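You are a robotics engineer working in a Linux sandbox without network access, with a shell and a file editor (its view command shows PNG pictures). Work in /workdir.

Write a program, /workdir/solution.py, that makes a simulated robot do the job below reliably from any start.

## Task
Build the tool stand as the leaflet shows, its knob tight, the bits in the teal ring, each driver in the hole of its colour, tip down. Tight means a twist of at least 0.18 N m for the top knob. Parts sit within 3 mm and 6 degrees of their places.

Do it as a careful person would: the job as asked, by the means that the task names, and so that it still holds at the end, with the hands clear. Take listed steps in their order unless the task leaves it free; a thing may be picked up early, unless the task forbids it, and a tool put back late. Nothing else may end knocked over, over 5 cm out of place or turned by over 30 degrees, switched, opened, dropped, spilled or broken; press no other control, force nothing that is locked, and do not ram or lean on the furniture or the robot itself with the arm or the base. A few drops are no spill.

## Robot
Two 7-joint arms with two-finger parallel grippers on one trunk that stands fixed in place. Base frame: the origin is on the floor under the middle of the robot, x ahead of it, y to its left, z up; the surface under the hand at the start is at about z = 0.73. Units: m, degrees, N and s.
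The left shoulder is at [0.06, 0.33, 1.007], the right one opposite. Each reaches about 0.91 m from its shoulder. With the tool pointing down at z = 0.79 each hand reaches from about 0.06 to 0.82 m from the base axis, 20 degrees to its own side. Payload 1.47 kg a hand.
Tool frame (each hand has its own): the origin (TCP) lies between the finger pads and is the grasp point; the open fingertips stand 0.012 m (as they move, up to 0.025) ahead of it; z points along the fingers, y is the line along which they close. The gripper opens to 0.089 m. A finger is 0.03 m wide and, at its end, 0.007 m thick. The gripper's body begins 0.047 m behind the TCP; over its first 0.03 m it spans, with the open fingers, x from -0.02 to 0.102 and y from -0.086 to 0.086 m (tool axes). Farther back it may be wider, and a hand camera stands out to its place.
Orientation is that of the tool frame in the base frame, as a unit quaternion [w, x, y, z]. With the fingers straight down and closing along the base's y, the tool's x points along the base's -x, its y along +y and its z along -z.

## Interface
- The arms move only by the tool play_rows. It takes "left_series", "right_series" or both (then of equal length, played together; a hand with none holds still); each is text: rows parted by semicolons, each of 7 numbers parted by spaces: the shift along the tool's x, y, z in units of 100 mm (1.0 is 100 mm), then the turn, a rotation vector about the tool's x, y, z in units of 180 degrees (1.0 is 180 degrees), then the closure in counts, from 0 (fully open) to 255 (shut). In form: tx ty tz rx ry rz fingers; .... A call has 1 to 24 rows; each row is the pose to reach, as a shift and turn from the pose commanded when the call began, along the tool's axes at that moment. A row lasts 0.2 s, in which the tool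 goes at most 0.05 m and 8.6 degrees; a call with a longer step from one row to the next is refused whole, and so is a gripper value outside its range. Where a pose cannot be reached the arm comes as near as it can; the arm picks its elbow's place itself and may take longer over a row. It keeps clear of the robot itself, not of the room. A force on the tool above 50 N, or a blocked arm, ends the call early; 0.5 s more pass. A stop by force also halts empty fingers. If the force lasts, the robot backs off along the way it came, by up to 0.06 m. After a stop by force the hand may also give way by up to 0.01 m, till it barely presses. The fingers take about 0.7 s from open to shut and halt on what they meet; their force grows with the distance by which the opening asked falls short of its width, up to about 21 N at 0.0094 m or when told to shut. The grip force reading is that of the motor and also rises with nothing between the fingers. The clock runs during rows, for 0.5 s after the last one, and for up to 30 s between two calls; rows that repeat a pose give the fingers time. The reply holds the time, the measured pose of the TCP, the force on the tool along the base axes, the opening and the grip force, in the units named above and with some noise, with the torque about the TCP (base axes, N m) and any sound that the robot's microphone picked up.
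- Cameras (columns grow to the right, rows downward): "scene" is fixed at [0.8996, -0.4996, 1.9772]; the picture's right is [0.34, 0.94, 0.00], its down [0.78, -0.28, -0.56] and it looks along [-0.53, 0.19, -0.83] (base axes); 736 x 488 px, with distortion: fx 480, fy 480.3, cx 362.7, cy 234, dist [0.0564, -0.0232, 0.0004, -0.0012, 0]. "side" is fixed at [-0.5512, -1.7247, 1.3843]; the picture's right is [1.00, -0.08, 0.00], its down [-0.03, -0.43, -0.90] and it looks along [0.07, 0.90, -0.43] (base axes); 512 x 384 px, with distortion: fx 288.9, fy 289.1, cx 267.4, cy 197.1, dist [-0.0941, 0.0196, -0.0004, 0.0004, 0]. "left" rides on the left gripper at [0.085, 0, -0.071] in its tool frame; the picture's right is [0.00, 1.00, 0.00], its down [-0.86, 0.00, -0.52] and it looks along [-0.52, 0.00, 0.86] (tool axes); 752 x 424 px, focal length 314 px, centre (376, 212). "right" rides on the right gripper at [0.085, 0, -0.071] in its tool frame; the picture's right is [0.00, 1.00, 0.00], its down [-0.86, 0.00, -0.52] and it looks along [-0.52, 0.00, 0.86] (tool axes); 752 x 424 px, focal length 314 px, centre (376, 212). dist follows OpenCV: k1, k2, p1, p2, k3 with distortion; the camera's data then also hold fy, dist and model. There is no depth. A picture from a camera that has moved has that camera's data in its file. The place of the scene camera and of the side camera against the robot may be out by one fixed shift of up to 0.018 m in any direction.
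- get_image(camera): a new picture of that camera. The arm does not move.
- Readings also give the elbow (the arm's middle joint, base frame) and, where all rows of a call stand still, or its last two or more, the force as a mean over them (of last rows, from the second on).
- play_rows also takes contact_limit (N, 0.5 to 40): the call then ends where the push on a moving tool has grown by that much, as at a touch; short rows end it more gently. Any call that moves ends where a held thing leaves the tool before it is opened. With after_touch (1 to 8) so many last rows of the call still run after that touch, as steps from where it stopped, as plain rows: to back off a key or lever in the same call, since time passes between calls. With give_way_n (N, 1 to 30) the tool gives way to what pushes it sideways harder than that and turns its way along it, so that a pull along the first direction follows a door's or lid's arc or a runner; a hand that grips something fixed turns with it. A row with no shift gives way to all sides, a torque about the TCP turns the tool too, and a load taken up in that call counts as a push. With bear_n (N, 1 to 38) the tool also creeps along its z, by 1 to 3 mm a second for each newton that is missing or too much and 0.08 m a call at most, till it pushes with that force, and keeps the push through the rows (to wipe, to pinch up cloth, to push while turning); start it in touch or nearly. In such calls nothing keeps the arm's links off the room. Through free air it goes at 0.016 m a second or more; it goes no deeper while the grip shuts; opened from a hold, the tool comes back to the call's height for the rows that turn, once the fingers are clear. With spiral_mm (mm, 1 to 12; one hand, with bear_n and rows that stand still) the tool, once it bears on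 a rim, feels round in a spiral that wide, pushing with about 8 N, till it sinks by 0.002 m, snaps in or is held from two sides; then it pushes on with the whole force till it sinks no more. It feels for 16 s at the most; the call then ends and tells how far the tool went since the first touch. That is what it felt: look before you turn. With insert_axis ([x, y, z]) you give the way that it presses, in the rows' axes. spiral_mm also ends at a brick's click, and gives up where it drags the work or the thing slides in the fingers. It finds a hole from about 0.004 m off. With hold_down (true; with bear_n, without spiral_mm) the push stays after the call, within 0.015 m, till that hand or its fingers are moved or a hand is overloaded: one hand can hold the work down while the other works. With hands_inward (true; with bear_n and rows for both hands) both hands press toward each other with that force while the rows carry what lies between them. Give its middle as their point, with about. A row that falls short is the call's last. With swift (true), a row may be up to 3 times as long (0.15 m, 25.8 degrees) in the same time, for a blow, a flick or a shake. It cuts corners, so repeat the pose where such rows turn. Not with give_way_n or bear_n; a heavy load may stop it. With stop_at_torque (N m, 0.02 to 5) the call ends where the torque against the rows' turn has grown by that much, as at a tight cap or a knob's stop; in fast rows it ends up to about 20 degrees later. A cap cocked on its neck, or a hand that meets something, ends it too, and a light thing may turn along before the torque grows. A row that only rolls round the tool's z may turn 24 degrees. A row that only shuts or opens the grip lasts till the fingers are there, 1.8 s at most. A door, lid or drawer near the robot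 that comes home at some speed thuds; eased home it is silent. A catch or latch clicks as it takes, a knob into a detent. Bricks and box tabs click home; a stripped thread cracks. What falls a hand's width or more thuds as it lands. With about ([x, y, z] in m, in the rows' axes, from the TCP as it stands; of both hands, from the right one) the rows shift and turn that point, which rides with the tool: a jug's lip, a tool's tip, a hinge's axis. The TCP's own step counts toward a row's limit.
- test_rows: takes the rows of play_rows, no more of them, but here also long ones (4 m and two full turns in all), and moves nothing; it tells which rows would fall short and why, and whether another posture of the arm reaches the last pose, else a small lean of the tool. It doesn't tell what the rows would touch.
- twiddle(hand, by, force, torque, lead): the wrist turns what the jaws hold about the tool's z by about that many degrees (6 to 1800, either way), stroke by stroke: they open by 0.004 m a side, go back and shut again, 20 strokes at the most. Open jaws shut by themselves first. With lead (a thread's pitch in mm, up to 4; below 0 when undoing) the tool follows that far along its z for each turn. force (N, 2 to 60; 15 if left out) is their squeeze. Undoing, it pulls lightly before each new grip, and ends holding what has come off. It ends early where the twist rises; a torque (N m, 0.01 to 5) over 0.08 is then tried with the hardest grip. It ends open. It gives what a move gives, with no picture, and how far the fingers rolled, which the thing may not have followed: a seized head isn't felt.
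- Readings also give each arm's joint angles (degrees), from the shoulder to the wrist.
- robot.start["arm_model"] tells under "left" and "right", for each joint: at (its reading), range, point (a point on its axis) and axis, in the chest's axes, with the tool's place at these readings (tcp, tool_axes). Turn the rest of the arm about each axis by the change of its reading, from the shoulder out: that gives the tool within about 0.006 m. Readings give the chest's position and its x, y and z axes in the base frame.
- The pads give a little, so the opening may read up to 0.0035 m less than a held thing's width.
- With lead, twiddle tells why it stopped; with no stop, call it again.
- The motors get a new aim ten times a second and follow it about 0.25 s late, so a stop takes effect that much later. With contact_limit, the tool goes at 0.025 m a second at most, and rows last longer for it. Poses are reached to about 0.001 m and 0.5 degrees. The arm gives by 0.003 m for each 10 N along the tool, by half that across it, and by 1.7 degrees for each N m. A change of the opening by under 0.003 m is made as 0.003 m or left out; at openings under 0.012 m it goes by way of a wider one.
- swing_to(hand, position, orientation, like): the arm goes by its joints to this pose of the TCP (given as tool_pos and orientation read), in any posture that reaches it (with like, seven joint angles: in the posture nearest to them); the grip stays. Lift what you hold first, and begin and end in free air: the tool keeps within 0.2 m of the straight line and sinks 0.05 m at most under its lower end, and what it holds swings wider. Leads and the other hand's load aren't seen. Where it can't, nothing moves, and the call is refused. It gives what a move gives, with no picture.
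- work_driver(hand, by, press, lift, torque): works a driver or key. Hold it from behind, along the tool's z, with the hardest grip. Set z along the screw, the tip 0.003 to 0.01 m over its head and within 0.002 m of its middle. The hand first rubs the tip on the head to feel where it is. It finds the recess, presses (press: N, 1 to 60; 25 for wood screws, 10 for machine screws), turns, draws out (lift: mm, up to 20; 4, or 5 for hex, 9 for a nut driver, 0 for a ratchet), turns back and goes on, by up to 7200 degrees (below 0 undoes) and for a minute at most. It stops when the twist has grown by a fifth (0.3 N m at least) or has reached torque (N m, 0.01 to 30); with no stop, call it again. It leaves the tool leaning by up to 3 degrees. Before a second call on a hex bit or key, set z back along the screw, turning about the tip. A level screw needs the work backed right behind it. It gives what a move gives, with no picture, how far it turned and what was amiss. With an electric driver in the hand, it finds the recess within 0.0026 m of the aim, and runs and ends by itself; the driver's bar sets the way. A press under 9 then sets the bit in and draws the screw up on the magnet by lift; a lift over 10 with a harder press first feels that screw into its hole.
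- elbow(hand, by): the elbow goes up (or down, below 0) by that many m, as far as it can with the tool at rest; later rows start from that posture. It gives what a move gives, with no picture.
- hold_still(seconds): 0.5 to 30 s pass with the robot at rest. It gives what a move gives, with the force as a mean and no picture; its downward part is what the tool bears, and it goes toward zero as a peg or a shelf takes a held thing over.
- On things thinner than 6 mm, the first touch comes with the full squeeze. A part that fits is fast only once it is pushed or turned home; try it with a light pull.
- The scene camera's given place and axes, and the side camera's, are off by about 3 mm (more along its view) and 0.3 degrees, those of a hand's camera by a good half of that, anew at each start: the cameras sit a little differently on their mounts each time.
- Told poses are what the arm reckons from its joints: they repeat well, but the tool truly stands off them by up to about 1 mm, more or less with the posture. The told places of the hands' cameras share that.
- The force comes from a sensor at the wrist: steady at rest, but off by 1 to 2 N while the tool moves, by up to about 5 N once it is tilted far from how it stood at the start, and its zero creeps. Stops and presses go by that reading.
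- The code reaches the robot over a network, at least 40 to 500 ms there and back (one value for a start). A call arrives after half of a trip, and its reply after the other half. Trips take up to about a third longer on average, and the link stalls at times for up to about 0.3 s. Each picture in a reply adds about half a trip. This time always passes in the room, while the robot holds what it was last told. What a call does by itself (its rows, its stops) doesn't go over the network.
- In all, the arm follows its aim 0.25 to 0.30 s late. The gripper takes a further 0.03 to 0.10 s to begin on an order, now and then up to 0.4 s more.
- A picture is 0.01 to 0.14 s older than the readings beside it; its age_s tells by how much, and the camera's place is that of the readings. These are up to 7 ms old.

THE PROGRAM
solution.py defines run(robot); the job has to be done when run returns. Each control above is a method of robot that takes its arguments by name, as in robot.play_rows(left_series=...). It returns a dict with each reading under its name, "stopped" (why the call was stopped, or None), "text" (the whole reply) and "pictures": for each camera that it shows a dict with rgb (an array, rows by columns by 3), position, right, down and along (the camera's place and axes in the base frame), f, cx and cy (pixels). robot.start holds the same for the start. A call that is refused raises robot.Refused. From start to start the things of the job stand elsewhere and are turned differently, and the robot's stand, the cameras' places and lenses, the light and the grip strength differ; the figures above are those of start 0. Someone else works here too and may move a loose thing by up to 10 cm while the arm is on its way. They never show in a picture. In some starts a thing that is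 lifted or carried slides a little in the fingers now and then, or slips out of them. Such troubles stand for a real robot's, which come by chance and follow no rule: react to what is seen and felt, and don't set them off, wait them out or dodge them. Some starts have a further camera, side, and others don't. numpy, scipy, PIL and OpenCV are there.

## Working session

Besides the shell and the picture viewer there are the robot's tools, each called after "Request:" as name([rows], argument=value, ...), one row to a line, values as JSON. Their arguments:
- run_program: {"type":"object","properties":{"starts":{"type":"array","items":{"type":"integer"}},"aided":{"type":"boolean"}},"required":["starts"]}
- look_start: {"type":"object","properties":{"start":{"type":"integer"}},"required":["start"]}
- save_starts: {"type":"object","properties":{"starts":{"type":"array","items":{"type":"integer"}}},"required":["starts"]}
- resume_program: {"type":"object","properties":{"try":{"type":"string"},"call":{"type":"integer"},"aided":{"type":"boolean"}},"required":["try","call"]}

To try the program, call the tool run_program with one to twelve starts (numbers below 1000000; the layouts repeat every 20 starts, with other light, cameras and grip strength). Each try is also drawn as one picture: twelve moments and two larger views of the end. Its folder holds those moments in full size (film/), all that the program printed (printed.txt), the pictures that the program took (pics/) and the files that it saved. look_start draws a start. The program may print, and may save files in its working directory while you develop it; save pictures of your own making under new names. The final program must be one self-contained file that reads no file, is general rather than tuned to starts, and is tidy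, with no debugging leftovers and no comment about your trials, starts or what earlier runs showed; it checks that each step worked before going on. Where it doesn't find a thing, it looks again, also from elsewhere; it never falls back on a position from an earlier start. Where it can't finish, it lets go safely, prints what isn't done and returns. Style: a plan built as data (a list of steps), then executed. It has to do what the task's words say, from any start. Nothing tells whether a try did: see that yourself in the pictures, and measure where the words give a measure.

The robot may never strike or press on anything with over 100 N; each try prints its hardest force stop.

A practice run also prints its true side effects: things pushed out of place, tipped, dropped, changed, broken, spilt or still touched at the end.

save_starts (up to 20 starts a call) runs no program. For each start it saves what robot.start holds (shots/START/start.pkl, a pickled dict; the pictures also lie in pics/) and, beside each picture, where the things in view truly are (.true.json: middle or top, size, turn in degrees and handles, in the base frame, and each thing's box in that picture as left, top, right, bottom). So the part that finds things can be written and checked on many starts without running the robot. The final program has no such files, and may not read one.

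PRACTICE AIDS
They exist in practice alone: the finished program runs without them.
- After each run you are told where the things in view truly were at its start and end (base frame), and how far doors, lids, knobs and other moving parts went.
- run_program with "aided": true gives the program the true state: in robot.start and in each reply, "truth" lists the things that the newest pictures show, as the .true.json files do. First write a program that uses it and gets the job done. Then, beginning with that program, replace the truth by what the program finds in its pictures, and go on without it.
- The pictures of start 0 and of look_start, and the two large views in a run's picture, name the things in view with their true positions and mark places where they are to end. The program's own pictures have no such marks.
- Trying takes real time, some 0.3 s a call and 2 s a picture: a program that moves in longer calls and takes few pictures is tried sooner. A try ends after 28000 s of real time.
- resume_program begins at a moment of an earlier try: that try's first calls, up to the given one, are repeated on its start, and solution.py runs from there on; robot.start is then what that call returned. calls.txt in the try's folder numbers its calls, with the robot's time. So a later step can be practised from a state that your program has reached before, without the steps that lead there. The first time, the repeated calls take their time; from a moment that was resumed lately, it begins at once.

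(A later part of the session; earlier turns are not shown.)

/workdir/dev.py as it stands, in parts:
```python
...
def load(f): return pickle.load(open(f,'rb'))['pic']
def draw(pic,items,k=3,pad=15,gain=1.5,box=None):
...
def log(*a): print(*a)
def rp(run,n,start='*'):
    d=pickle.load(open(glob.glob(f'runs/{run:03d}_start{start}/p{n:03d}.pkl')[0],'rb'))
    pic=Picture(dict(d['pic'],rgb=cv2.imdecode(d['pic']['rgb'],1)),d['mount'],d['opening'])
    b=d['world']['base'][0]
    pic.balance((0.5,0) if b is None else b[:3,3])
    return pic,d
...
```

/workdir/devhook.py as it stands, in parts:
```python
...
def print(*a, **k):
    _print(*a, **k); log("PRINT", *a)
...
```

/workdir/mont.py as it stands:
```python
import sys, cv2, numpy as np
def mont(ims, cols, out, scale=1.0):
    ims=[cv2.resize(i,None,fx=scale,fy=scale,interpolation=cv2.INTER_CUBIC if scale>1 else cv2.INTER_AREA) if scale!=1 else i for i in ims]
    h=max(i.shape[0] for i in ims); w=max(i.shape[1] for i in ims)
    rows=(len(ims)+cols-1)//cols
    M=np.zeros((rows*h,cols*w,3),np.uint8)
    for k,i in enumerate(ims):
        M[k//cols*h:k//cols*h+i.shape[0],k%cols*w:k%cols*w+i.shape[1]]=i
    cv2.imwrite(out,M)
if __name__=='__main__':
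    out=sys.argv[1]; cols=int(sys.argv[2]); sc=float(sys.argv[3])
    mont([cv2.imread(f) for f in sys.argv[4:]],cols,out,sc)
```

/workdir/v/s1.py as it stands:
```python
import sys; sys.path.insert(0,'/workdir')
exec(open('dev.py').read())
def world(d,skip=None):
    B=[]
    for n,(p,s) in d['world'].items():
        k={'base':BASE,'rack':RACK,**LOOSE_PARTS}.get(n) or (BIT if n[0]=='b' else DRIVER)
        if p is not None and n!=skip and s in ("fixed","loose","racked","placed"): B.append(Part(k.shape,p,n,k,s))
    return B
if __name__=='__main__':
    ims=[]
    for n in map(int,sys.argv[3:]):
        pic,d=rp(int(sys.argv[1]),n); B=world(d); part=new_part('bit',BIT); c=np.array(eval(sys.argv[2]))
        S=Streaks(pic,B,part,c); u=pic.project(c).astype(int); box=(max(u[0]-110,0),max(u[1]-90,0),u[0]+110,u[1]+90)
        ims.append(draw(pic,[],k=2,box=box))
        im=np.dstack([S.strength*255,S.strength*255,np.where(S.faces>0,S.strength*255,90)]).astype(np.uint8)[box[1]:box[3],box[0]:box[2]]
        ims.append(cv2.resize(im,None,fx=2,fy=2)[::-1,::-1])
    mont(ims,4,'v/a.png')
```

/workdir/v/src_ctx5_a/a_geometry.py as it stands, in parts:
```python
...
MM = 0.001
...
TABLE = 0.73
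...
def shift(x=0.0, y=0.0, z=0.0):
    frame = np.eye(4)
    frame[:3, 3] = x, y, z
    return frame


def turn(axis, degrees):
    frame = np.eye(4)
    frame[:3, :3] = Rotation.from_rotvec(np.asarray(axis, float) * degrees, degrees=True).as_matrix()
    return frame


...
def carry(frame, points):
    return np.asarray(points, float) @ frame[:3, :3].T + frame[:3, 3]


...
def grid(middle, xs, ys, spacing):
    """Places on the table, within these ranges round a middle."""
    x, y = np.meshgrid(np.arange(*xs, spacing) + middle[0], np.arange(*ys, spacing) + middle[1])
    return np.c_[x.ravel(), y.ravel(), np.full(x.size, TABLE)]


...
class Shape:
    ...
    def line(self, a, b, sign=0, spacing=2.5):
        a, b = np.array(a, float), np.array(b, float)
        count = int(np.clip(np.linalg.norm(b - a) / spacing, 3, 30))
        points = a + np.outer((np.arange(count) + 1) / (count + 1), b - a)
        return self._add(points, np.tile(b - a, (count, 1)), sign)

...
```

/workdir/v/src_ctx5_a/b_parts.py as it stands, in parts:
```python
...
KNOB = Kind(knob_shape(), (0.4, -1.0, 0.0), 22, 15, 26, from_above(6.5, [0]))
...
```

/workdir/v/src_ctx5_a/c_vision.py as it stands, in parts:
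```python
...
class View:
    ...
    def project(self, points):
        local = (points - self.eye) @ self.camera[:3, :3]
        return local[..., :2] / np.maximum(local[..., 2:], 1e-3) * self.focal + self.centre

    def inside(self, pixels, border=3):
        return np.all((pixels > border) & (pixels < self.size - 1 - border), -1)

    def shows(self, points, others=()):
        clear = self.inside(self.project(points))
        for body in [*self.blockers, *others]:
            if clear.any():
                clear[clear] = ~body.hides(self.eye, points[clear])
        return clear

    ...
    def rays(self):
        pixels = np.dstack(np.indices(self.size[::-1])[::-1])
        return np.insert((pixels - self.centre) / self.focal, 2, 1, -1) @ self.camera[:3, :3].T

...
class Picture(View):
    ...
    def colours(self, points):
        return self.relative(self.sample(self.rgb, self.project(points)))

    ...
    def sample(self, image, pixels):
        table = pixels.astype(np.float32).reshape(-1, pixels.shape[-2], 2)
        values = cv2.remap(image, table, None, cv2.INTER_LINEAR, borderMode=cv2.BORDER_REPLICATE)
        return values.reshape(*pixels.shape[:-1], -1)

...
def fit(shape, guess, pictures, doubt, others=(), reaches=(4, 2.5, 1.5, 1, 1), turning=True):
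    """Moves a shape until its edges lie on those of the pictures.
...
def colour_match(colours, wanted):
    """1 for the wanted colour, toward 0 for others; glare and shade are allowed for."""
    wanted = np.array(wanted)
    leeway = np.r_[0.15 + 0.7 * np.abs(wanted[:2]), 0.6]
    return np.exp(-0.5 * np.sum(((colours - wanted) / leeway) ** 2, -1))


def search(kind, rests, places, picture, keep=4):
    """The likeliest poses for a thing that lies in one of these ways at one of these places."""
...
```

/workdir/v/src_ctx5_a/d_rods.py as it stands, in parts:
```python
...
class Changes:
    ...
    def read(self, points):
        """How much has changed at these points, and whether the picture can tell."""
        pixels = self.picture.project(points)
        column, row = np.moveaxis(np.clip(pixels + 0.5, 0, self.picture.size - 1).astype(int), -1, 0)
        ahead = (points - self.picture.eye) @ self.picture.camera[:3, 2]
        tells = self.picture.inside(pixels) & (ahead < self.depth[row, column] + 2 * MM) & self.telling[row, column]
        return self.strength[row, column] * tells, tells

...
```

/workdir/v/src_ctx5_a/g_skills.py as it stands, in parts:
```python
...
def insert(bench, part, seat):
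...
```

View /workdir/v/a.png

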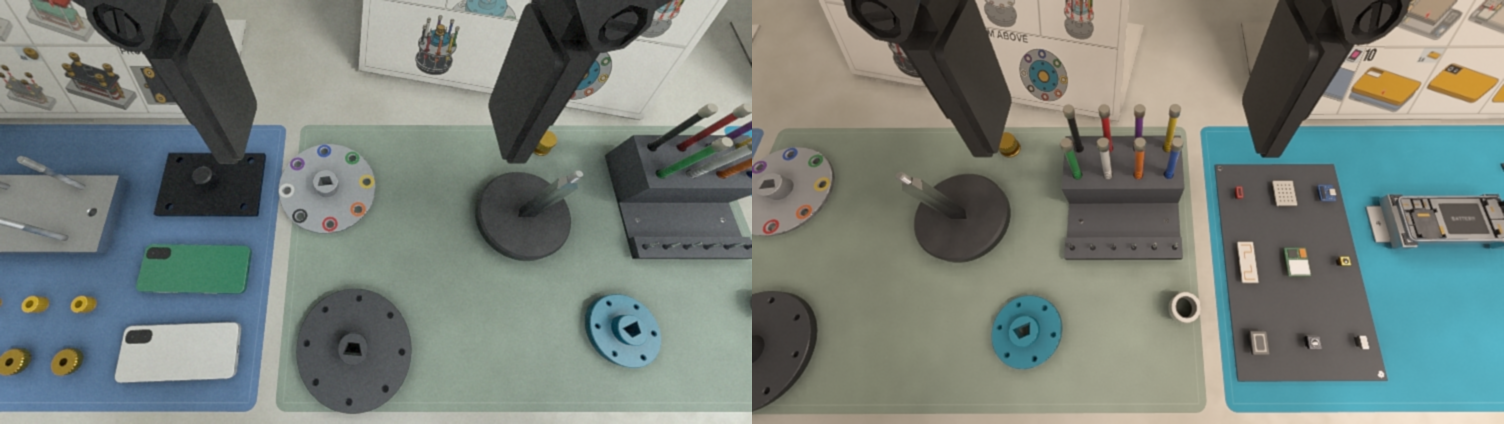

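```bash
cd /workdir; cat > v/k4.py <<'E'
import sys; sys.path.insert(0,'/workdir')
exec(open('dev.py').read())
from scipy.optimize import minimize
P=[rp(18,n,14)[0] for n in (6,8,108,111,18)]
def ray(p,u,v): 
    r=p.rays[423-v,751-u]; return p.eye+r*(TABLE-p.eye[2])/r[2]
a,b=ray(P[0],361,68),ray(P[1],365,121); print(a,b,ray(P[0],640,117))
a2,b2=ray(P[2],870-752,612-424),ray(P[2],1252-752,616-424); print(a2,b2)
mid=(a2+b2)/2; yaw=np.degrees(np.arctan2(*(a2-b2)[1::-1]))-90
def pose(q): return shift(*mid)@turn(Z,yaw+q[1])@shift(q[0]*MM)@turn(Y,q[2])
def rect(p,q,S=1,zr=(5,150),yr=190):
    y,z=np.meshgrid(np.arange(yr*S,-yr*S,-1)/S,np.arange(zr[1]*S,zr[0]*S,-1)/S); pts=carry(pose(q),np.dstack([0*y,y,z])*MM)
    u=p.project(pts); return p.sample(p.rgb,u),p.inside(u)
def cost(q):
    R=[rect(p,q,0.5) for p in P[:4]]; G=[]
    for im,ok in R:
        g=np.log(im.mean(-1)+10); ok=ok&(cv2.erode(im.mean(-1),np.ones((5,5)))>45); g=g-cv2.GaussianBlur(g,(0,0),4); G.append(g*ok)
    return -sum((G[i]*G[j]).sum() for i in range(4) for j in range(i))
best=min(((cost((x,0,l)),x,l) for x in range(-6,7,3) for l in range(10,46,2))); print(best)
q=minimize(cost,(best[1],0,best[2]),method='Nelder-Mead',options=dict(initial_simplex=np.array([best[1],0,best[2]])+np.r_[np.zeros((1,3)),np.eye(3)])).x; print(q,mid,yaw)
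ims=[]
for p in (P[2],P[0]):
    im=rect(p,q,2,(-20,260))[0][...,::-1].clip(0,255).astype(np.uint8).copy()
    for k in range(-180,260,20):
        cv2.line(im,(2*(190-k),550),(2*(190-k),560),(0,0,255)); cv2.putText(im,str(k),(2*(190-k)-10,548),0,0.35,(0,0,255))
        cv2.line(im,(0,2*(260-k)),(10,2*(260-k)),(0,0,255)); cv2.putText(im,str(k),(12,2*(260-k)+4),0,0.35,(0,0,255))
    ims.append(im)
mont(ims,2,'v/a.png')
E
python3 v/k4.py
```

```text
[0.68 0.22 0.73] [ 0.59 -0.18  0.73] [ 0.59 -0.19  0.73]
[0.68 0.22 0.73] [ 0.59 -0.18  0.73]
(np.float32(-471.57224), -6, 30)
[-5.05 -1.22 30.7 ] [0.63 0.02 0.73] -12.183747349321408
```

View /workdir/v/a.png

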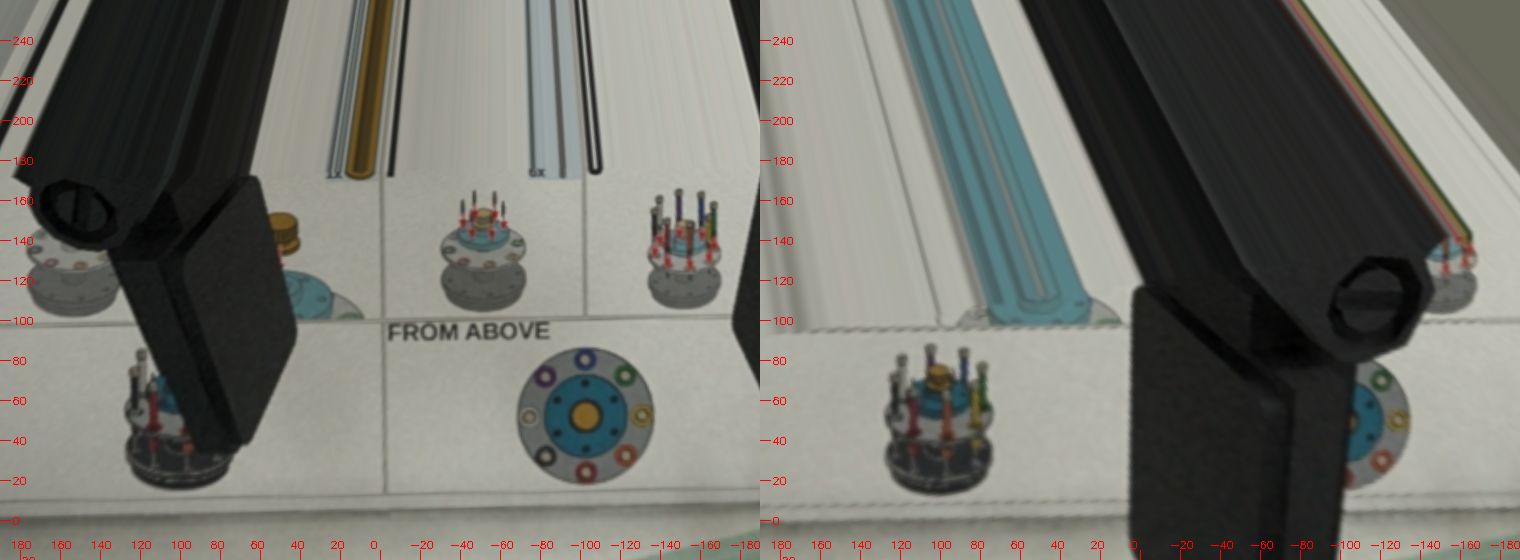

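```bash
cd /workdir; for s in 11 12 14; do echo "-- $s"; grep -E "^(CHANGES|CLOSER|suspect|   rod|pregrasp|offered|gripped 0.0 |PRINT put bit|meeting|draw)" runs/018_start$s/log.txt | cut -c1-130 | sed 's/np.float64//g'; done; python3 v/f2.py 18 | grep -v "   rod"
```

```text
-- 11
PRINT put bit 3 in the teal ring: the left arm stopped on its way: stopped in row 7 (left hand): the held thing left the tool; the
CHANGES bit 3 {6: 282, 3: 285, 5: 291, 0: 295, 2: 300, 7: 304, 4: 307, 1: 310} {5: 187, 0: 192, 2: 196, 7: 201, 4: 204, 1: 207, 6:
suspect 3.43 [426. -81. 736.] [-0.7   0.7  -0.11]
CLOSER bit 3 [314, 319, 323, 328] [0.4256, -0.0813, 0.7362] [-0.702, 0.704, -0.107]
   rod 0 [424.6 -81.7 737.5] [-0.71  0.71 -0.  ] 0.85
   rod 0.08 [425.2 -81.3 735.6] [-0.71  0.71  0.  ] 0.81
   rod 0 [419.7 -76.8 732.2] [ 0.8  -0.51  0.31] 0.83
   rod 0.08 [432.1 -87.8 735.6] [ 0.74 -0.67  0.  ] 0.73
   rod 0.25 [419.2 -64.1 747.5] [0. 0. 1.] 0.56
pregrasp 0.59 [ 0.7 -2.1  0. ]
draw out 0.0 0
CHANGES bit 3 {5: 347, 0: 351, 2: 356, 7: 360, 4: 363, 1: 366, 6: 372, 3: 375} {5: 187, 0: 192, 2: 196, 7: 201, 4: 204, 1: 207, 6:
suspect 3.15 [274. -47. 731.] [-0.97  0.26  0.02]
CLOSER bit 3 [379, 384, 388, 394] [0.2742, -0.0473, 0.7307] [-0.966, 0.256, 0.023]
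   rod 0 [271.3 -46.9 732.1] [-0.97  0.26  0.02] 0.83
   rod 0.08 [270.5 -47.5 732.1] [-0.97  0.26  0.  ] 0.78
   rod 0 [271.4 -47.7 732. ] [ 0.96 -0.26  0.08] 0.78
   rod 0.08 [271.4 -47.1 732.1] [ 0.99 -0.15  0.  ] 0.61
   rod 0.25 [255.4 -42.1 744. ] [0. 0. 1.] 0.42
pregrasp 0.63 [ 1.5 -0.1  0. ]
draw out 0.0 0
meeting 7.5 [-0.   -0.71  0.71] 0 Grip(height=(11.0), tilt=0, offset=-5, depth=0, cost=0.308641975308642)
meeting 7.5 [-0.   -0.71  0.71] 0 Grip(height=(11.0), tilt=0, offset=5, depth=0, cost=0.308641975308642)
meeting 7.8 [ 0.18 -0.68  0.71] 0 Grip(height=(11.0), tilt=0, offset=-5, depth=0, cost=0.308641975308642)
meeting 7.8 [ 0.18 -0.68  0.71] 0 Grip(height=(11.0), tilt=0, offset=5, depth=0, cost=0.308641975308642)
meeting 7.9 [-0.18 -0.68  0.71] 0 Grip(height=(11.0), tilt=0, offset=-5, depth=0, cost=0.308641975308642)
meeting 7.9 [-0.18 -0.68  0.71] 0 Grip(height=(11.0), tilt=0, offset=5, depth=0, cost=0.308641975308642)
meeting 8.2 [-0.   -0.71  0.71] 0 Grip(height=(11.0), tilt=0, offset=-9, depth=0, cost=1.0)
meeting 8.2 [-0.   -0.71  0.71] 0 Grip(height=(11.0), tilt=0, offset=9, depth=0, cost=1.0)
meeting 8.5 [ 0.18 -0.68  0.71] 0 Grip(height=(11.0), tilt=0, offset=-9, depth=0, cost=1.0)
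meeting 8.5 [ 0.18 -0.68  0.71] 0 Grip(height=(11.0), tilt=0, offset=9, depth=0, cost=1.0)
meeting 8.6 [-0.18 -0.68  0.71] 0 Grip(height=(11.0), tilt=0, offset=-9, depth=0, cost=1.0)
meeting 8.6 [-0.18 -0.68  0.71] 0 Grip(height=(11.0), tilt=0, offset=9, depth=0, cost=1.0)
meeting 8.8 [-0.   -0.87  0.5 ] 0 Grip(height=(11.0), tilt=0, offset=-5, depth=0, cost=0.308641975308642)
meeting 8.8 [-0.   -0.87  0.5 ] 0 Grip(height=(11.0), tilt=0, offset=5, depth=0, cost=0.308641975308642)
meeting 8.9 [-0.   -0.5   0.87] 0 Grip(height=(11.0), tilt=0, offset=-5, depth=0, cost=0.308641975308642)
meeting 8.9 [-0.   -0.5   0.87] 0 Grip(height=(11.0), tilt=0, offset=5, depth=0, cost=0.308641975308642)
meeting 9.0 [ 0.22 -0.84  0.5 ] 0 Grip(height=(11.0), tilt=0, offset=-5, depth=0, cost=0.308641975308642)
meeting 9.0 [ 0.22 -0.84  0.5 ] 0 Grip(height=(11.0), tilt=0, offset=5, depth=0, cost=0.308641975308642)
meeting 9.3 [-0.13 -0.48  0.87] 0 Grip(height=(11.0), tilt=0, offset=-5, depth=0, cost=0.308641975308642)
meeting 9.3 [ 0.35 -0.61  0.71] 0 Grip(height=(11.0), tilt=0, offset=-5, depth=0, cost=0.308641975308642)
CHANGES bit 3 {6: 451, 3: 454, 5: 460, 0: 464, 2: 469, 7: 473, 4: 476, 1: 479} {5: 187, 0: 192, 2: 196, 7: 201, 4: 204, 1: 207, 6:
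suspect 2.12 [375. 326. 731.] [ 0.92  0.39 -0.03]
CLOSER bit 3 [485, 489, 492, 495] [0.3751, 0.3255, 0.7312] [0.921, 0.388, -0.026]
   rod 0 [372.3 330.3 729.8] [0.87 0.48 0.08] 0.74
   rod 0.08 [374.3 331.5 732.1] [0.88 0.48 0.  ] 0.61
   rod 0 [370.9 329.1 731.2] [-0.88 -0.48  0.03] 0.82
   rod 0.08 [370.7 329.1 732.1] [-0.88 -0.48  0.  ] 0.77
   rod 0.25 [391.9 339.1 744. ] [0. 0. 1.] 0.34
pregrasp 0.61 [1.1 2.3 0. ]
draw out 0.0 0
meeting 7.5 [-0.   -0.71  0.71] 0 Grip(height=(11.0), tilt=0, offset=-5, depth=0, cost=0.308641975308642)
offered 0.53 [ 2.26 -1.39 -1.99]
PRINT put bit 1 in the teal ring: the bit 1 slipped out of the fingers
CHANGES bit 1 {5: 559, 0: 563, 2: 568, 7: 572, 4: 575, 1: 578, 6: 584, 3: 589} {5: 187, 0: 192, 2: 196, 7: 201, 4: 204, 1: 207, 6:
suspect 1.56 [407. 106. 845.] [-0.03  0.28  0.96]
CLOSER bit 1 [594, 598, 602, 607] [0.4066, 0.1063, 0.8453] [-0.028, 0.281, 0.959]
   rod 0 [406.5 109.6 852.3] [-0.21  0.05  0.98] 0.68
   rod 0 [403.8 111.5 850.9] [ 0.33 -0.24 -0.91] 0.53
   rod 0.25 [416.6 110.3 851.6] [0. 0. 1.] 0.52
PRINT put bit 1 in the teal ring: there is no room to grip the bit 1
CHANGES bit 1 {6: 613, 3: 618, 5: 623, 0: 627, 2: 632, 7: 636, 4: 639, 1: 642} {5: 187, 0: 192, 2: 196, 7: 201, 4: 204, 1: 207, 6:
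suspect 1.48 [406. 107. 848.] [-0.01  0.19  0.98]
CLOSER bit 1 [646, 651, 654, 658] [0.4061, 0.1074, 0.8479] [-0.009, 0.188, 0.982]
   rod 0 [404.7 107.7 845.2] [ 0.2  -0.01  0.98] 0.57
   rod 0 [406.2 108.5 847.8] [ 0.2   0.03 -0.98] 0.6
   rod 0.25 [416.9 108.2 851.6] [0. 0. 1.] 0.54
PRINT put bit 1 in the teal ring: there is no room to grip the bit 1
-- 12
PRINT put bit 4 in the teal ring: the right arm stopped on its way: stopped in row 4 (right hand): the held thing left the tool; t
CHANGES bit 4 {0: 212, 2: 215, 5: 218, 6: 223, 1: 226, 7: 233, 3: 236} {0: 138, 2: 141, 5: 144, 4: 147, 6: 150, 1: 153, 7: 160, 3:
suspect 2.23 [ 490. -142.  746.] [0.54 0.84 0.06]
CLOSER bit 4 [240, 243, 246, 251] [0.4905, -0.1419, 0.7461] [0.54, 0.839, 0.058]
   rod 0.3 [ 497.8 -133.5  747.6] [0. 0. 1.] 0.15
   rod 0 [ 489.9 -139.3  746.2] [ 0.62  0.77 -0.15] 0.54
   rod 0.08 [ 490.3 -139.7  743.6] [0.63 0.78 0.  ] 0.58
   rod 0 [ 491.1 -140.4  746. ] [-0.63 -0.78 -0.06] 0.72
   rod 0.08 [ 491.9 -141.   743.6] [-0.63 -0.78  0.  ] 0.74
   rod 0.25 [ 489.3 -161.9  755.5] [0. 0. 1.] 0.59
pregrasp 0.23 [-2.5 -2.1  0. ]
gripped 0.0 [0.4 0.1 0.3]
PRINT put bit 4 in the teal ring: the fingers missed the bit 4
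CHANGES bit 4 {0: 263, 2: 266, 5: 269, 6: 274, 1: 277, 7: 284, 3: 287} {0: 138, 2: 141, 5: 144, 4: 147, 6: 150, 1: 153, 7: 160, 3:
suspect 2.1 [ 490. -143.  746.] [0.57 0.82 0.03]
CLOSER bit 4 [291, 294, 297, 302] [0.4904, -0.1428, 0.7458] [0.566, 0.824, 0.025]
   rod 0.3 [ 497.8 -133.5  747.6] [0. 0. 1.] 0.13
   rod 0 [ 494.  -140.2  743.1] [ 0.56  0.82 -0.08] 0.55
   rod 0.08 [ 489.8 -137.8  743.6] [0.69 0.73 0.  ] 0.53
   rod 0 [ 490.9 -141.3  745.8] [-0.65 -0.76 -0.03] 0.78
   rod 0.08 [ 491.3 -141.1  743.6] [-0.65 -0.76  0.  ] 0.77
   rod 0.25 [ 489.6 -160.8  755.5] [0. 0. 1.] 0.55
pregrasp 0.58 [0.7 1.1 0. ]
draw out 0.0 0
meeting 7.8 [-0.   -0.71  0.71] 0 Grip(height=(11.0), tilt=0, offset=-5, depth=0, cost=0.308641975308642)
meeting 7.8 [-0.   -0.71  0.71] 0 Grip(height=(11.0), tilt=0, offset=5, depth=0, cost=0.308641975308642)
meeting 8.0 [ 0.18 -0.68  0.71] 0 Grip(height=(11.0), tilt=0, offset=-5, depth=0, cost=0.308641975308642)
meeting 8.0 [ 0.18 -0.68  0.71] 0 Grip(height=(11.0), tilt=0, offset=5, depth=0, cost=0.308641975308642)
meeting 8.2 [-0.18 -0.68  0.71] 0 Grip(height=(11.0), tilt=0, offset=-5, depth=0, cost=0.308641975308642)
meeting 8.2 [-0.18 -0.68  0.71] 0 Grip(height=(11.0), tilt=0, offset=5, depth=0, cost=0.308641975308642)
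meeting 8.5 [-0.   -0.71  0.71] 0 Grip(height=(11.0), tilt=0, offset=-9, depth=0, cost=1.0)
meeting 8.5 [-0.   -0.71  0.71] 0 Grip(height=(11.0), tilt=0, offset=9, depth=0, cost=1.0)
meeting 8.7 [ 0.18 -0.68  0.71] 0 Grip(height=(11.0), tilt=0, offset=-9, depth=0, cost=1.0)
meeting 8.7 [ 0.18 -0.68  0.71] 0 Grip(height=(11.0), tilt=0, offset=9, depth=0, cost=1.0)
meeting 8.9 [-0.18 -0.68  0.71] 0 Grip(height=(11.0), tilt=0, offset=-9, depth=0, cost=1.0)
meeting 8.9 [-0.18 -0.68  0.71] 0 Grip(height=(11.0), tilt=0, offset=9, depth=0, cost=1.0)
meeting 9.0 [-0.   -0.87  0.5 ] 0 Grip(height=(11.0), tilt=0, offset=-5, depth=0, cost=0.308641975308642)
meeting 9.0 [-0.   -0.87  0.5 ] 0 Grip(height=(11.0), tilt=0, offset=5, depth=0, cost=0.308641975308642)
meeting 9.1 [-0.   -0.5   0.87] 0 Grip(height=(11.0), tilt=0, offset=-5, depth=0, cost=0.308641975308642)
meeting 9.1 [-0.   -0.5   0.87] 0 Grip(height=(11.0), tilt=0, offset=5, depth=0, cost=0.308641975308642)
meeting 9.2 [ 0.22 -0.84  0.5 ] 0 Grip(height=(11.0), tilt=0, offset=-5, depth=0, cost=0.308641975308642)
meeting 9.2 [ 0.22 -0.84  0.5 ] 0 Grip(height=(11.0), tilt=0, offset=5, depth=0, cost=0.308641975308642)
meeting 9.5 [ 0.35 -0.61  0.71] 0 Grip(height=(11.0), tilt=0, offset=-5, depth=0, cost=0.308641975308642)
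meeting 9.5 [ 0.35 -0.61  0.71] 0 Grip(height=(11.0), tilt=0, offset=5, depth=0, cost=0.308641975308642)
CHANGES bit 4 {7: 358, 3: 361, 0: 367, 2: 371, 5: 376, 6: 381, 1: 384} {0: 138, 2: 141, 5: 144, 4: 147, 6: 150, 1: 153, 7: 160, 3:
suspect 2.11 [374. 318. 732.] [ 0.83  0.55 -0.03]
CLOSER bit 4 [390, 394, 397, 400] [0.3744, 0.3181, 0.7321] [0.835, 0.55, -0.029]
   rod 0 [374.2 318.9 730.7] [0.89 0.46 0.08] 0.69
   rod 0.08 [374.2 316.7 732.1] [0.91 0.41 0.  ] 0.6
   rod 0 [371.7 317.3 732.2] [-0.89 -0.46  0.03] 0.7
   rod 0.08 [372.1 317.5 732.1] [-0.86 -0.51  0.  ] 0.73
   rod 0.25 [355.2 313.3 744. ] [0. 0. 1.] 0.45
pregrasp 0.55 [-0.1  2.3  0. ]
draw out 0.0 0
meeting 7.5 [-0.   -0.71  0.71] 0 Grip(height=(11.0), tilt=0, offset=-5, depth=0, cost=0.308641975308642)
offered 0.66 [ 0.84  0.2  -3.4 ]
-- 14
PRINT put bit 4 in the teal ring: the right arm stopped on its way: stopped in row 4 (right hand): the held thing left the tool; t
CHANGES bit 4 {7: 185, 3: 188, 1: 194, 0: 197, 6: 201, 4: 204, 2: 207, 5: 210} {1: 115, 0: 118, 6: 122, 4: 125, 2: 128, 5: 131, 7:
suspect 0.76 [ 399. -151.  742.] [ 0.37 -0.07  0.93]
CLOSER bit 4 [214, 219, 223, 226] [0.3985, -0.1827, 0.7462] [0.0, 0.0, 1.0]
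   rod 0.3 [ 398.5 -182.7  747.7] [0. 0. 1.] 0.64
   rod 0 [ 397.1 -184.1  747.7] [0.   0.1  0.99] 0.78
   rod 0 [ 399.9 -182.7  751.7] [-0.21 -0.   -0.98] 0.64
   rod 0.25 [ 398.9 -184.7  755.5] [0. 0. 1.] 0.5Traceback (most recent call last):
  File "/workdir/v/f2.py", line 24, in <module>
    mont(ims,6,'v/a.png')
    ~~~~^^^^^^^^^^^^^^^^^
  File "/workdir/mont.py", line 4, in mont
    h=max(i.shape[0] for i in ims); w=max(i.shape[1] for i in ims)
ValueError: max() iterable argument is empty
```

```bash
cd /workdir; grep -A2 -m3 "^meeting" runs/018_start11/log.txt | cut -c1-330; grep -A2 -m3 "^meeting" runs/018_start12/log.txt | cut -c1-330; grep -B8 -m1 "out of reach" runs/018_start7/log.txt | cut -c1-250; grep -h -E "#[0-9]+ test" runs/018_*/log.txt | cut -c13-120 | sed 's/[0-9.]\+/N/g' | sort | uniq -c | sort -rn | head
```

```text
meeting 7.5 [-0.   -0.71  0.71] 0 Grip(height=np.float64(11.0), tilt=0, offset=-5, depth=0, cost=0.308641975308642)
   #405 test right hand would fall short: row 21, 22, 23, 24 (row 21: the arm would meet the other arm; short by 0.008 m and 5.0 degrees; no clear posture reaches the last pose from here)
meeting 7.5 [-0.   -0.71  0.71] 0 Grip(height=np.float64(11.0), tilt=0, offset=5, depth=0, cost=0.308641975308642)
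   #407 test right hand would fall short: row 21, 22, 23, 24 (row 21: the arm would meet the other arm; short by 0.011 m and 7.0 degrees; no clear posture reaches the last pose from here)
meeting 7.8 [ 0.18 -0.68  0.71] 0 Grip(height=np.float64(11.0), tilt=0, offset=-5, depth=0, cost=0.308641975308642)
   #409 test right hand would fall short: row 23, 24 (row 23: the arm would meet the other arm; short by 0.035 m and 0.0 degrees; no clear posture reaches the last pose from here)
meeting 7.8 [ 0.18 -0.68  0.71] 0 Grip(height=np.float64(11.0), tilt=0, offset=5, depth=0, cost=0.308641975308642)
meeting 7.8 [-0.   -0.71  0.71] 0 Grip(height=np.float64(11.0), tilt=0, offset=-5, depth=0, cost=0.308641975308642)
   #312 test right hand would fall short: row 20, 21, 22, 23, 24 (row 20: the arm would meet the other arm; short by 0.009 m and 7.0 degrees; no clear posture reaches the last pose from here)
meeting 7.8 [-0.   -0.71  0.71] 0 Grip(height=np.float64(11.0), tilt=0, offset=5, depth=0, cost=0.308641975308642)
   #314 test right hand would fall short: row 19, 20, 21, 22, 23, 24 (row 19: the arm would meet the other arm; short by 0.003 m and 2.0 degrees; no clear posture reaches the last pose from here)
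meeting 8.0 [ 0.18 -0.68  0.71] 0 Grip(height=np.float64(11.0), tilt=0, offset=-5, depth=0, cost=0.308641975308642)
   #316 test right hand would fall short: row 19, 20, 21, 22, 23, 24 (row 19: the arm would meet the other arm; short by 0.013 m and 8.0 degrees; no clear posture reaches the last pose from here)
meeting 8.0 [ 0.18 -0.68  0.71] 0 Grip(height=np.float64(11.0), tilt=0, offset=5, depth=0, cost=0.308641975308642)
   #35 t110 play2 l [0.5919, -0.0276, 0.7885] o0.04 F[-0.4, 0.0, 0.6] J[52, 46, -33, 91, 64, 57, 70] 
   #36 t112 play5 l [0.5916, -0.0279, 0.8337] o0.04 F[-0.4, -0.6, 0.4] J[53, 42, -34, 91, 60, 59, 74] 
   #37 pic left 
  fit ['base'] [-0.1  0.1  1.   0.   0.   0.2] 0.64 406
  fit ['well disc'] [-0.1  0.1  0.2  0.   0.  -0.1] 0.7 286
== put the spacer tube on the post
   state s036
option 2.6 True left 50 Grip(height=np.float64(16.0), tilt=0, offset=0, depth=0, cost=0.0)
   #40 t119 play24 l [0.581, -0.0269, 0.898] o0.0889 F[-0.3, 0.0, 0.8] J[34, 66, -12, 25, 17, 107, 21]  left hand out of reach, approached as far as the arm can: row 13 (row 13: the arm is stretched; short by 0.002 m and 4.0 degrees)
     12  right hand would fall short: row N, N (row N: the arm would meet the other arm; short by N m and N
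      8  right hand would fall short: row N, N, N, N (row N: the arm would meet the other arm; short by N m
      7  right hand would fall short: row N, N, N, N, N (row N: the arm would meet the other arm; short by N
      6  right hand would fall short: row N, N, N, N, N, N (row N: the arm would meet the other arm; short by
      4  right hand would fall short: row N, N, N, N, N, N, N (row N: the arm would meet the other arm; shor
      2  right hand would fall short: row N, N, N, N, N, N, N, N (row N: the arm would meet the other arm; 
      2  right hand would fall short: row N, N, N, N (row N: the arm is stretched; short by N m and N degrees;
      1  right hand would fall short: row N, N, N, N, N, N, N, N, N, N, N, N (row N: the arm is stretched; 
      1  right hand would fall short: row N, N, N (row N: the arm is stretched; short by N m and N degrees; an
      1  right hand would fall short: row N (row N: the arm would meet the other arm; short by N m and N deg
```

```bash
cd /workdir; cat > v/k1.py <<'E'
import sys; sys.path.insert(0,'/workdir')
exec(open('dev.py').read())
ims=[]
for s,ns,c in ((11,[314, 319, 323, 328],[0.4256, -0.0813, 0.7362]),(11,[379, 384, 388, 394],[0.271,-.047,.732]),(11,[594, 598, 602, 607],[0.4066, 0.1063, 0.8453]),(12,[240, 243, 246, 251],[0.4905, -0.1419, 0.7461]),(12,[390, 394, 397, 400],[.373,.318,.732]),(14,[214, 219, 223, 226],[0.3985, -0.1827, 0.7462])):
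    for n in ns:
        p,d=rp(18,n,s); u=p.project(np.array(c)).astype(int); r=48
        ims.append(draw(p,[],k=2,box=(max(u[0]-r,0),max(u[1]-r,0),u[0]+r,u[1]+r))); print(round(np.linalg.norm(p.eye-c),3),end=' ')
    print([(t['centre'],t['tilt']) for t in d['truth'] if 'spare' in t['name'] and np.linalg.norm(np.array(t['centre'])-c)<.02])
mont(ims,8,'v/a.png')
E
python3 v/k1.py
```

```text
0.187 0.217 0.185 0.217 [([0.424, -0.081, 0.736], 90)]
0.128 0.13 0.131 0.132 [([0.271, -0.048, 0.732], 90)]
0.133 0.161 0.131 0.161 []
0.159 0.159 0.13 0.185 [([0.491, -0.141, 0.744], 90), ([0.498, -0.157, 0.748], 0)]
0.129 0.129 0.13 0.13 [([0.373, 0.318, 0.732], 90)]
0.16 0.162 0.22 0.261 [([0.398, -0.183, 0.748], 0)]
```

View /workdir/v/a.png

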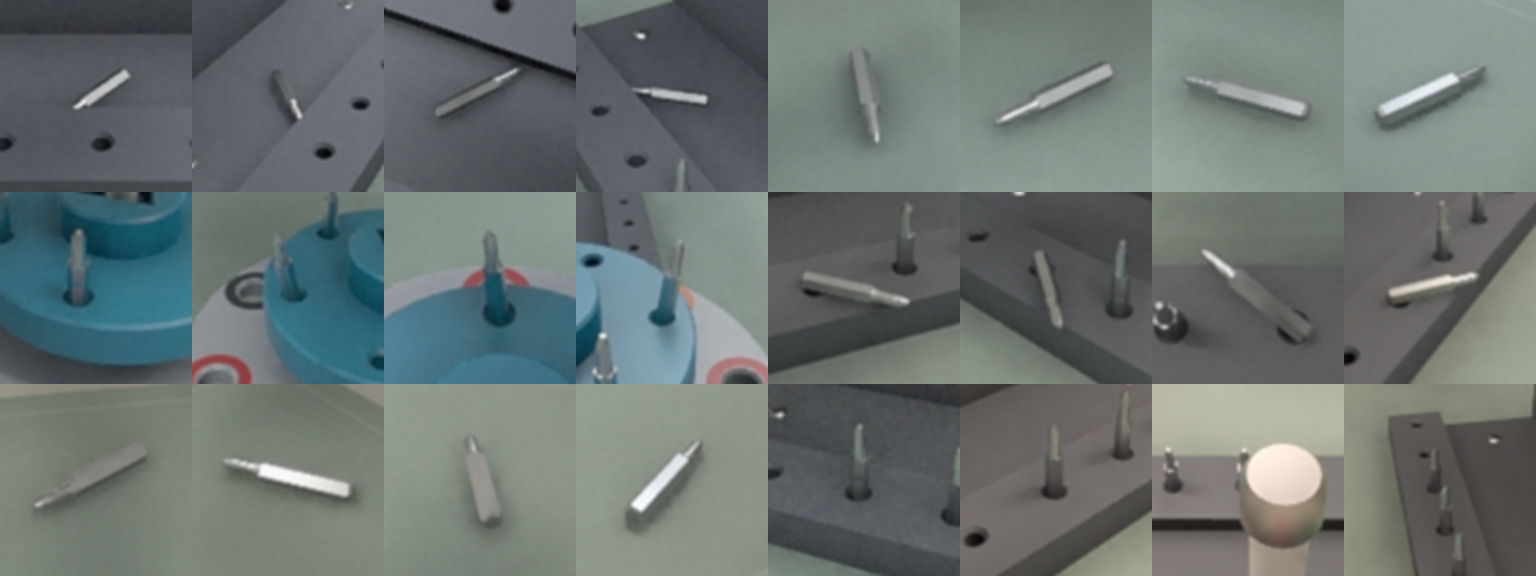

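```bash
cd /workdir; cat > v/tilts.py <<'E'
import glob,pickle,sys,numpy as np
for dd in sorted(glob.glob(f'runs/{sys.argv[1]}_start*')):
    T={}
    for f in sorted(glob.glob(dd+'/p[0-9]*.pkl'))[-45:]:
        d=pickle.load(open(f,'rb')); post=d['world']['base'][0][:3,3]
        for t in d['truth'] or []:
            v=np.array(t['centre'])-post
            if np.hypot(*v[:2])<0.07:
                if 'spare' in t['name'] and abs(v[2]-.116)<.004: T['b',round(np.degrees(np.arctan2(v[1],v[0]))/60)%6]=t['tilt']
                if 'driver' in t['name'] and abs(v[2]-.083)<.006: T['d',round(np.degrees(np.arctan2(v[1],v[0]))/45)%8]=t['tilt']
    print(dd,[T[k] for k in sorted(T) if k[0]=='b'],[T[k] for k in sorted(T) if k[0]=='d'])
print(d['truth'][0])
E
python3 v/tilts.py 018; python3 v/tilts.py '01[67]'; ls runs/018_start7 | grep -v pkl; cat runs/018_start7/*.json 2>/dev/null | head -c 600
```

```text
runs/018_start10 [17, 17, 13, 12, 0, 16] [3, 2, 2, 2, 3, 3]
runs/018_start11 [0, 0, 0, 13, 0] [0, 3, 4, 1, 2, 1, 0]
runs/018_start12 [0, 0, 0, 0] [2, 2, 3, 2, 2, 0, 0]
runs/018_start13 [17, 14, 15, 13, 0, 17] [2, 2, 1, 2, 2, 3, 1]
runs/018_start14 [16, 17, 17, 12, 0, 17] [2, 2, 4, 2, 3, 0, 2]
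runs/018_start7 [0, 0, 0, 0, 0, 0] [2, 1, 2, 2, 2, 1, 1]
runs/018_start8 [0, 0, 0, 0, 0, 0] [1, 2, 3, 89, 3, 3, 3, 3]
runs/018_start9 [0, 0, 0, 0] [1, 1, 3, 2, 3, 0, 2]
{'name': 'well disc', 'centre': [0.44, -0.041, 0.762], 'size': [0.128, 0.128, 0.028], 'yaw': -91.0, 'tilt': 0, 'foot_top_z': [0.748, 0.776]}
runs/016_start5 [] []
runs/017_start6 [0, 0, 0, 0] []
{'name': 'well disc', 'centre': [0.489, 0.011, 0.762], 'size': [0.128, 0.128, 0.028], 'yaw': -89.0, 'tilt': 0, 'foot_top_z': [0.748, 0.776]}
calls.txt
film
film.png
log.txt
pics
printed.txt
solution.py
```

```bash
cd /workdir; cat > v/k1.py <<'E'
import sys; sys.path.insert(0,'/workdir')
exec(open('dev.py').read())
ims=[]; pose=shift(.25,-.174,.73)
for f in sorted(glob.glob('runs/018_start11/p[01]*.pkl'))[:60]:
    p,d=rp(18,int(f[-7:-4]),11)
    if p.shows(carry(pose,KNOB.shape.spots)).all() and len(ims)<8:
        r=fit(KNOB.shape,pose,[p],(4,4,.5,.1,.1,4),reaches=(3,2,1,1)); col=np.median(p.colours(carry(r.pose,KNOB.shape.spots)),0)
        c=search(KNOB,[np.eye(4)],grid((.44,.11),(-.25,.2),(-.4,.4),.003),p)
        print(f[-7:-4],(r.pose[:3,3]/MM).round(1),round(r.support,2),r.points,col,colour_match(col,KNOB.colour).round(2),[(q[:2,3]/MM).round() for q in c])
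        ims.append(draw(p,[(KNOB.shape,r.pose)],k=3))
mont(ims,8,'v/a.png')
E
python3 v/k1.py
```

```text
006 [ 251.1 -174.3  730. ] 0.92 100 [ 0.19 -0.3   0.9 ] 0.21 [array([ 253., -161.]), array([289.,  40.]), array([502., 274.]), array([ 553., -161.])]
008 [ 249.1 -175.   730. ] 0.99 107 [ 0.39 -0.97  0.27] 0.9 [array([ 247., -176.]), array([286.,  67.]), array([ 553., -134.]), array([574., -65.])]
016 [ 251.2 -175.5  729.9] 0.86 103 [ 0.14 -0.42  0.84] 0.25 [array([ 253., -164.]), array([292.,  58.]), array([292.,  61.]), array([ 250., -182.])]
028 [ 252.2 -175.1  729.9] 0.79 102 [ 0.21 -0.57  0.8 ] 0.33 [array([ 253., -164.]), array([295.,  55.]), array([301.,  55.]), array([ 253., -182.])]
030 [ 252.  -175.9  730. ] 0.8 101 [ 0.16 -0.07  0.85] 0.17 [array([ 256., -164.]), array([ 292., -242.]), array([ 292., -239.]), array([ 592., -107.])]
045 [ 249.9 -175.3  730.1] 0.84 111 [ 0.19 -0.22  0.59] 0.36 [array([ 256., -152.]), array([ 268., -101.]), array([ 247., -182.]), array([ 301., -188.])]
125 [ 251.3 -175.5  729.9] 0.89 103 [ 0.14 -0.33  0.76] 0.28 [array([ 253., -164.]), array([ 250., -182.]), array([ 292., -242.]), array([ 586., -104.])]
137 [ 251.8 -175.2  729.9] 0.84 102 [ 0.2  -0.59  0.78] 0.35 [array([ 253., -164.]), array([499.,  64.]), array([ 253., -182.]), array([454.,  85.])]
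```

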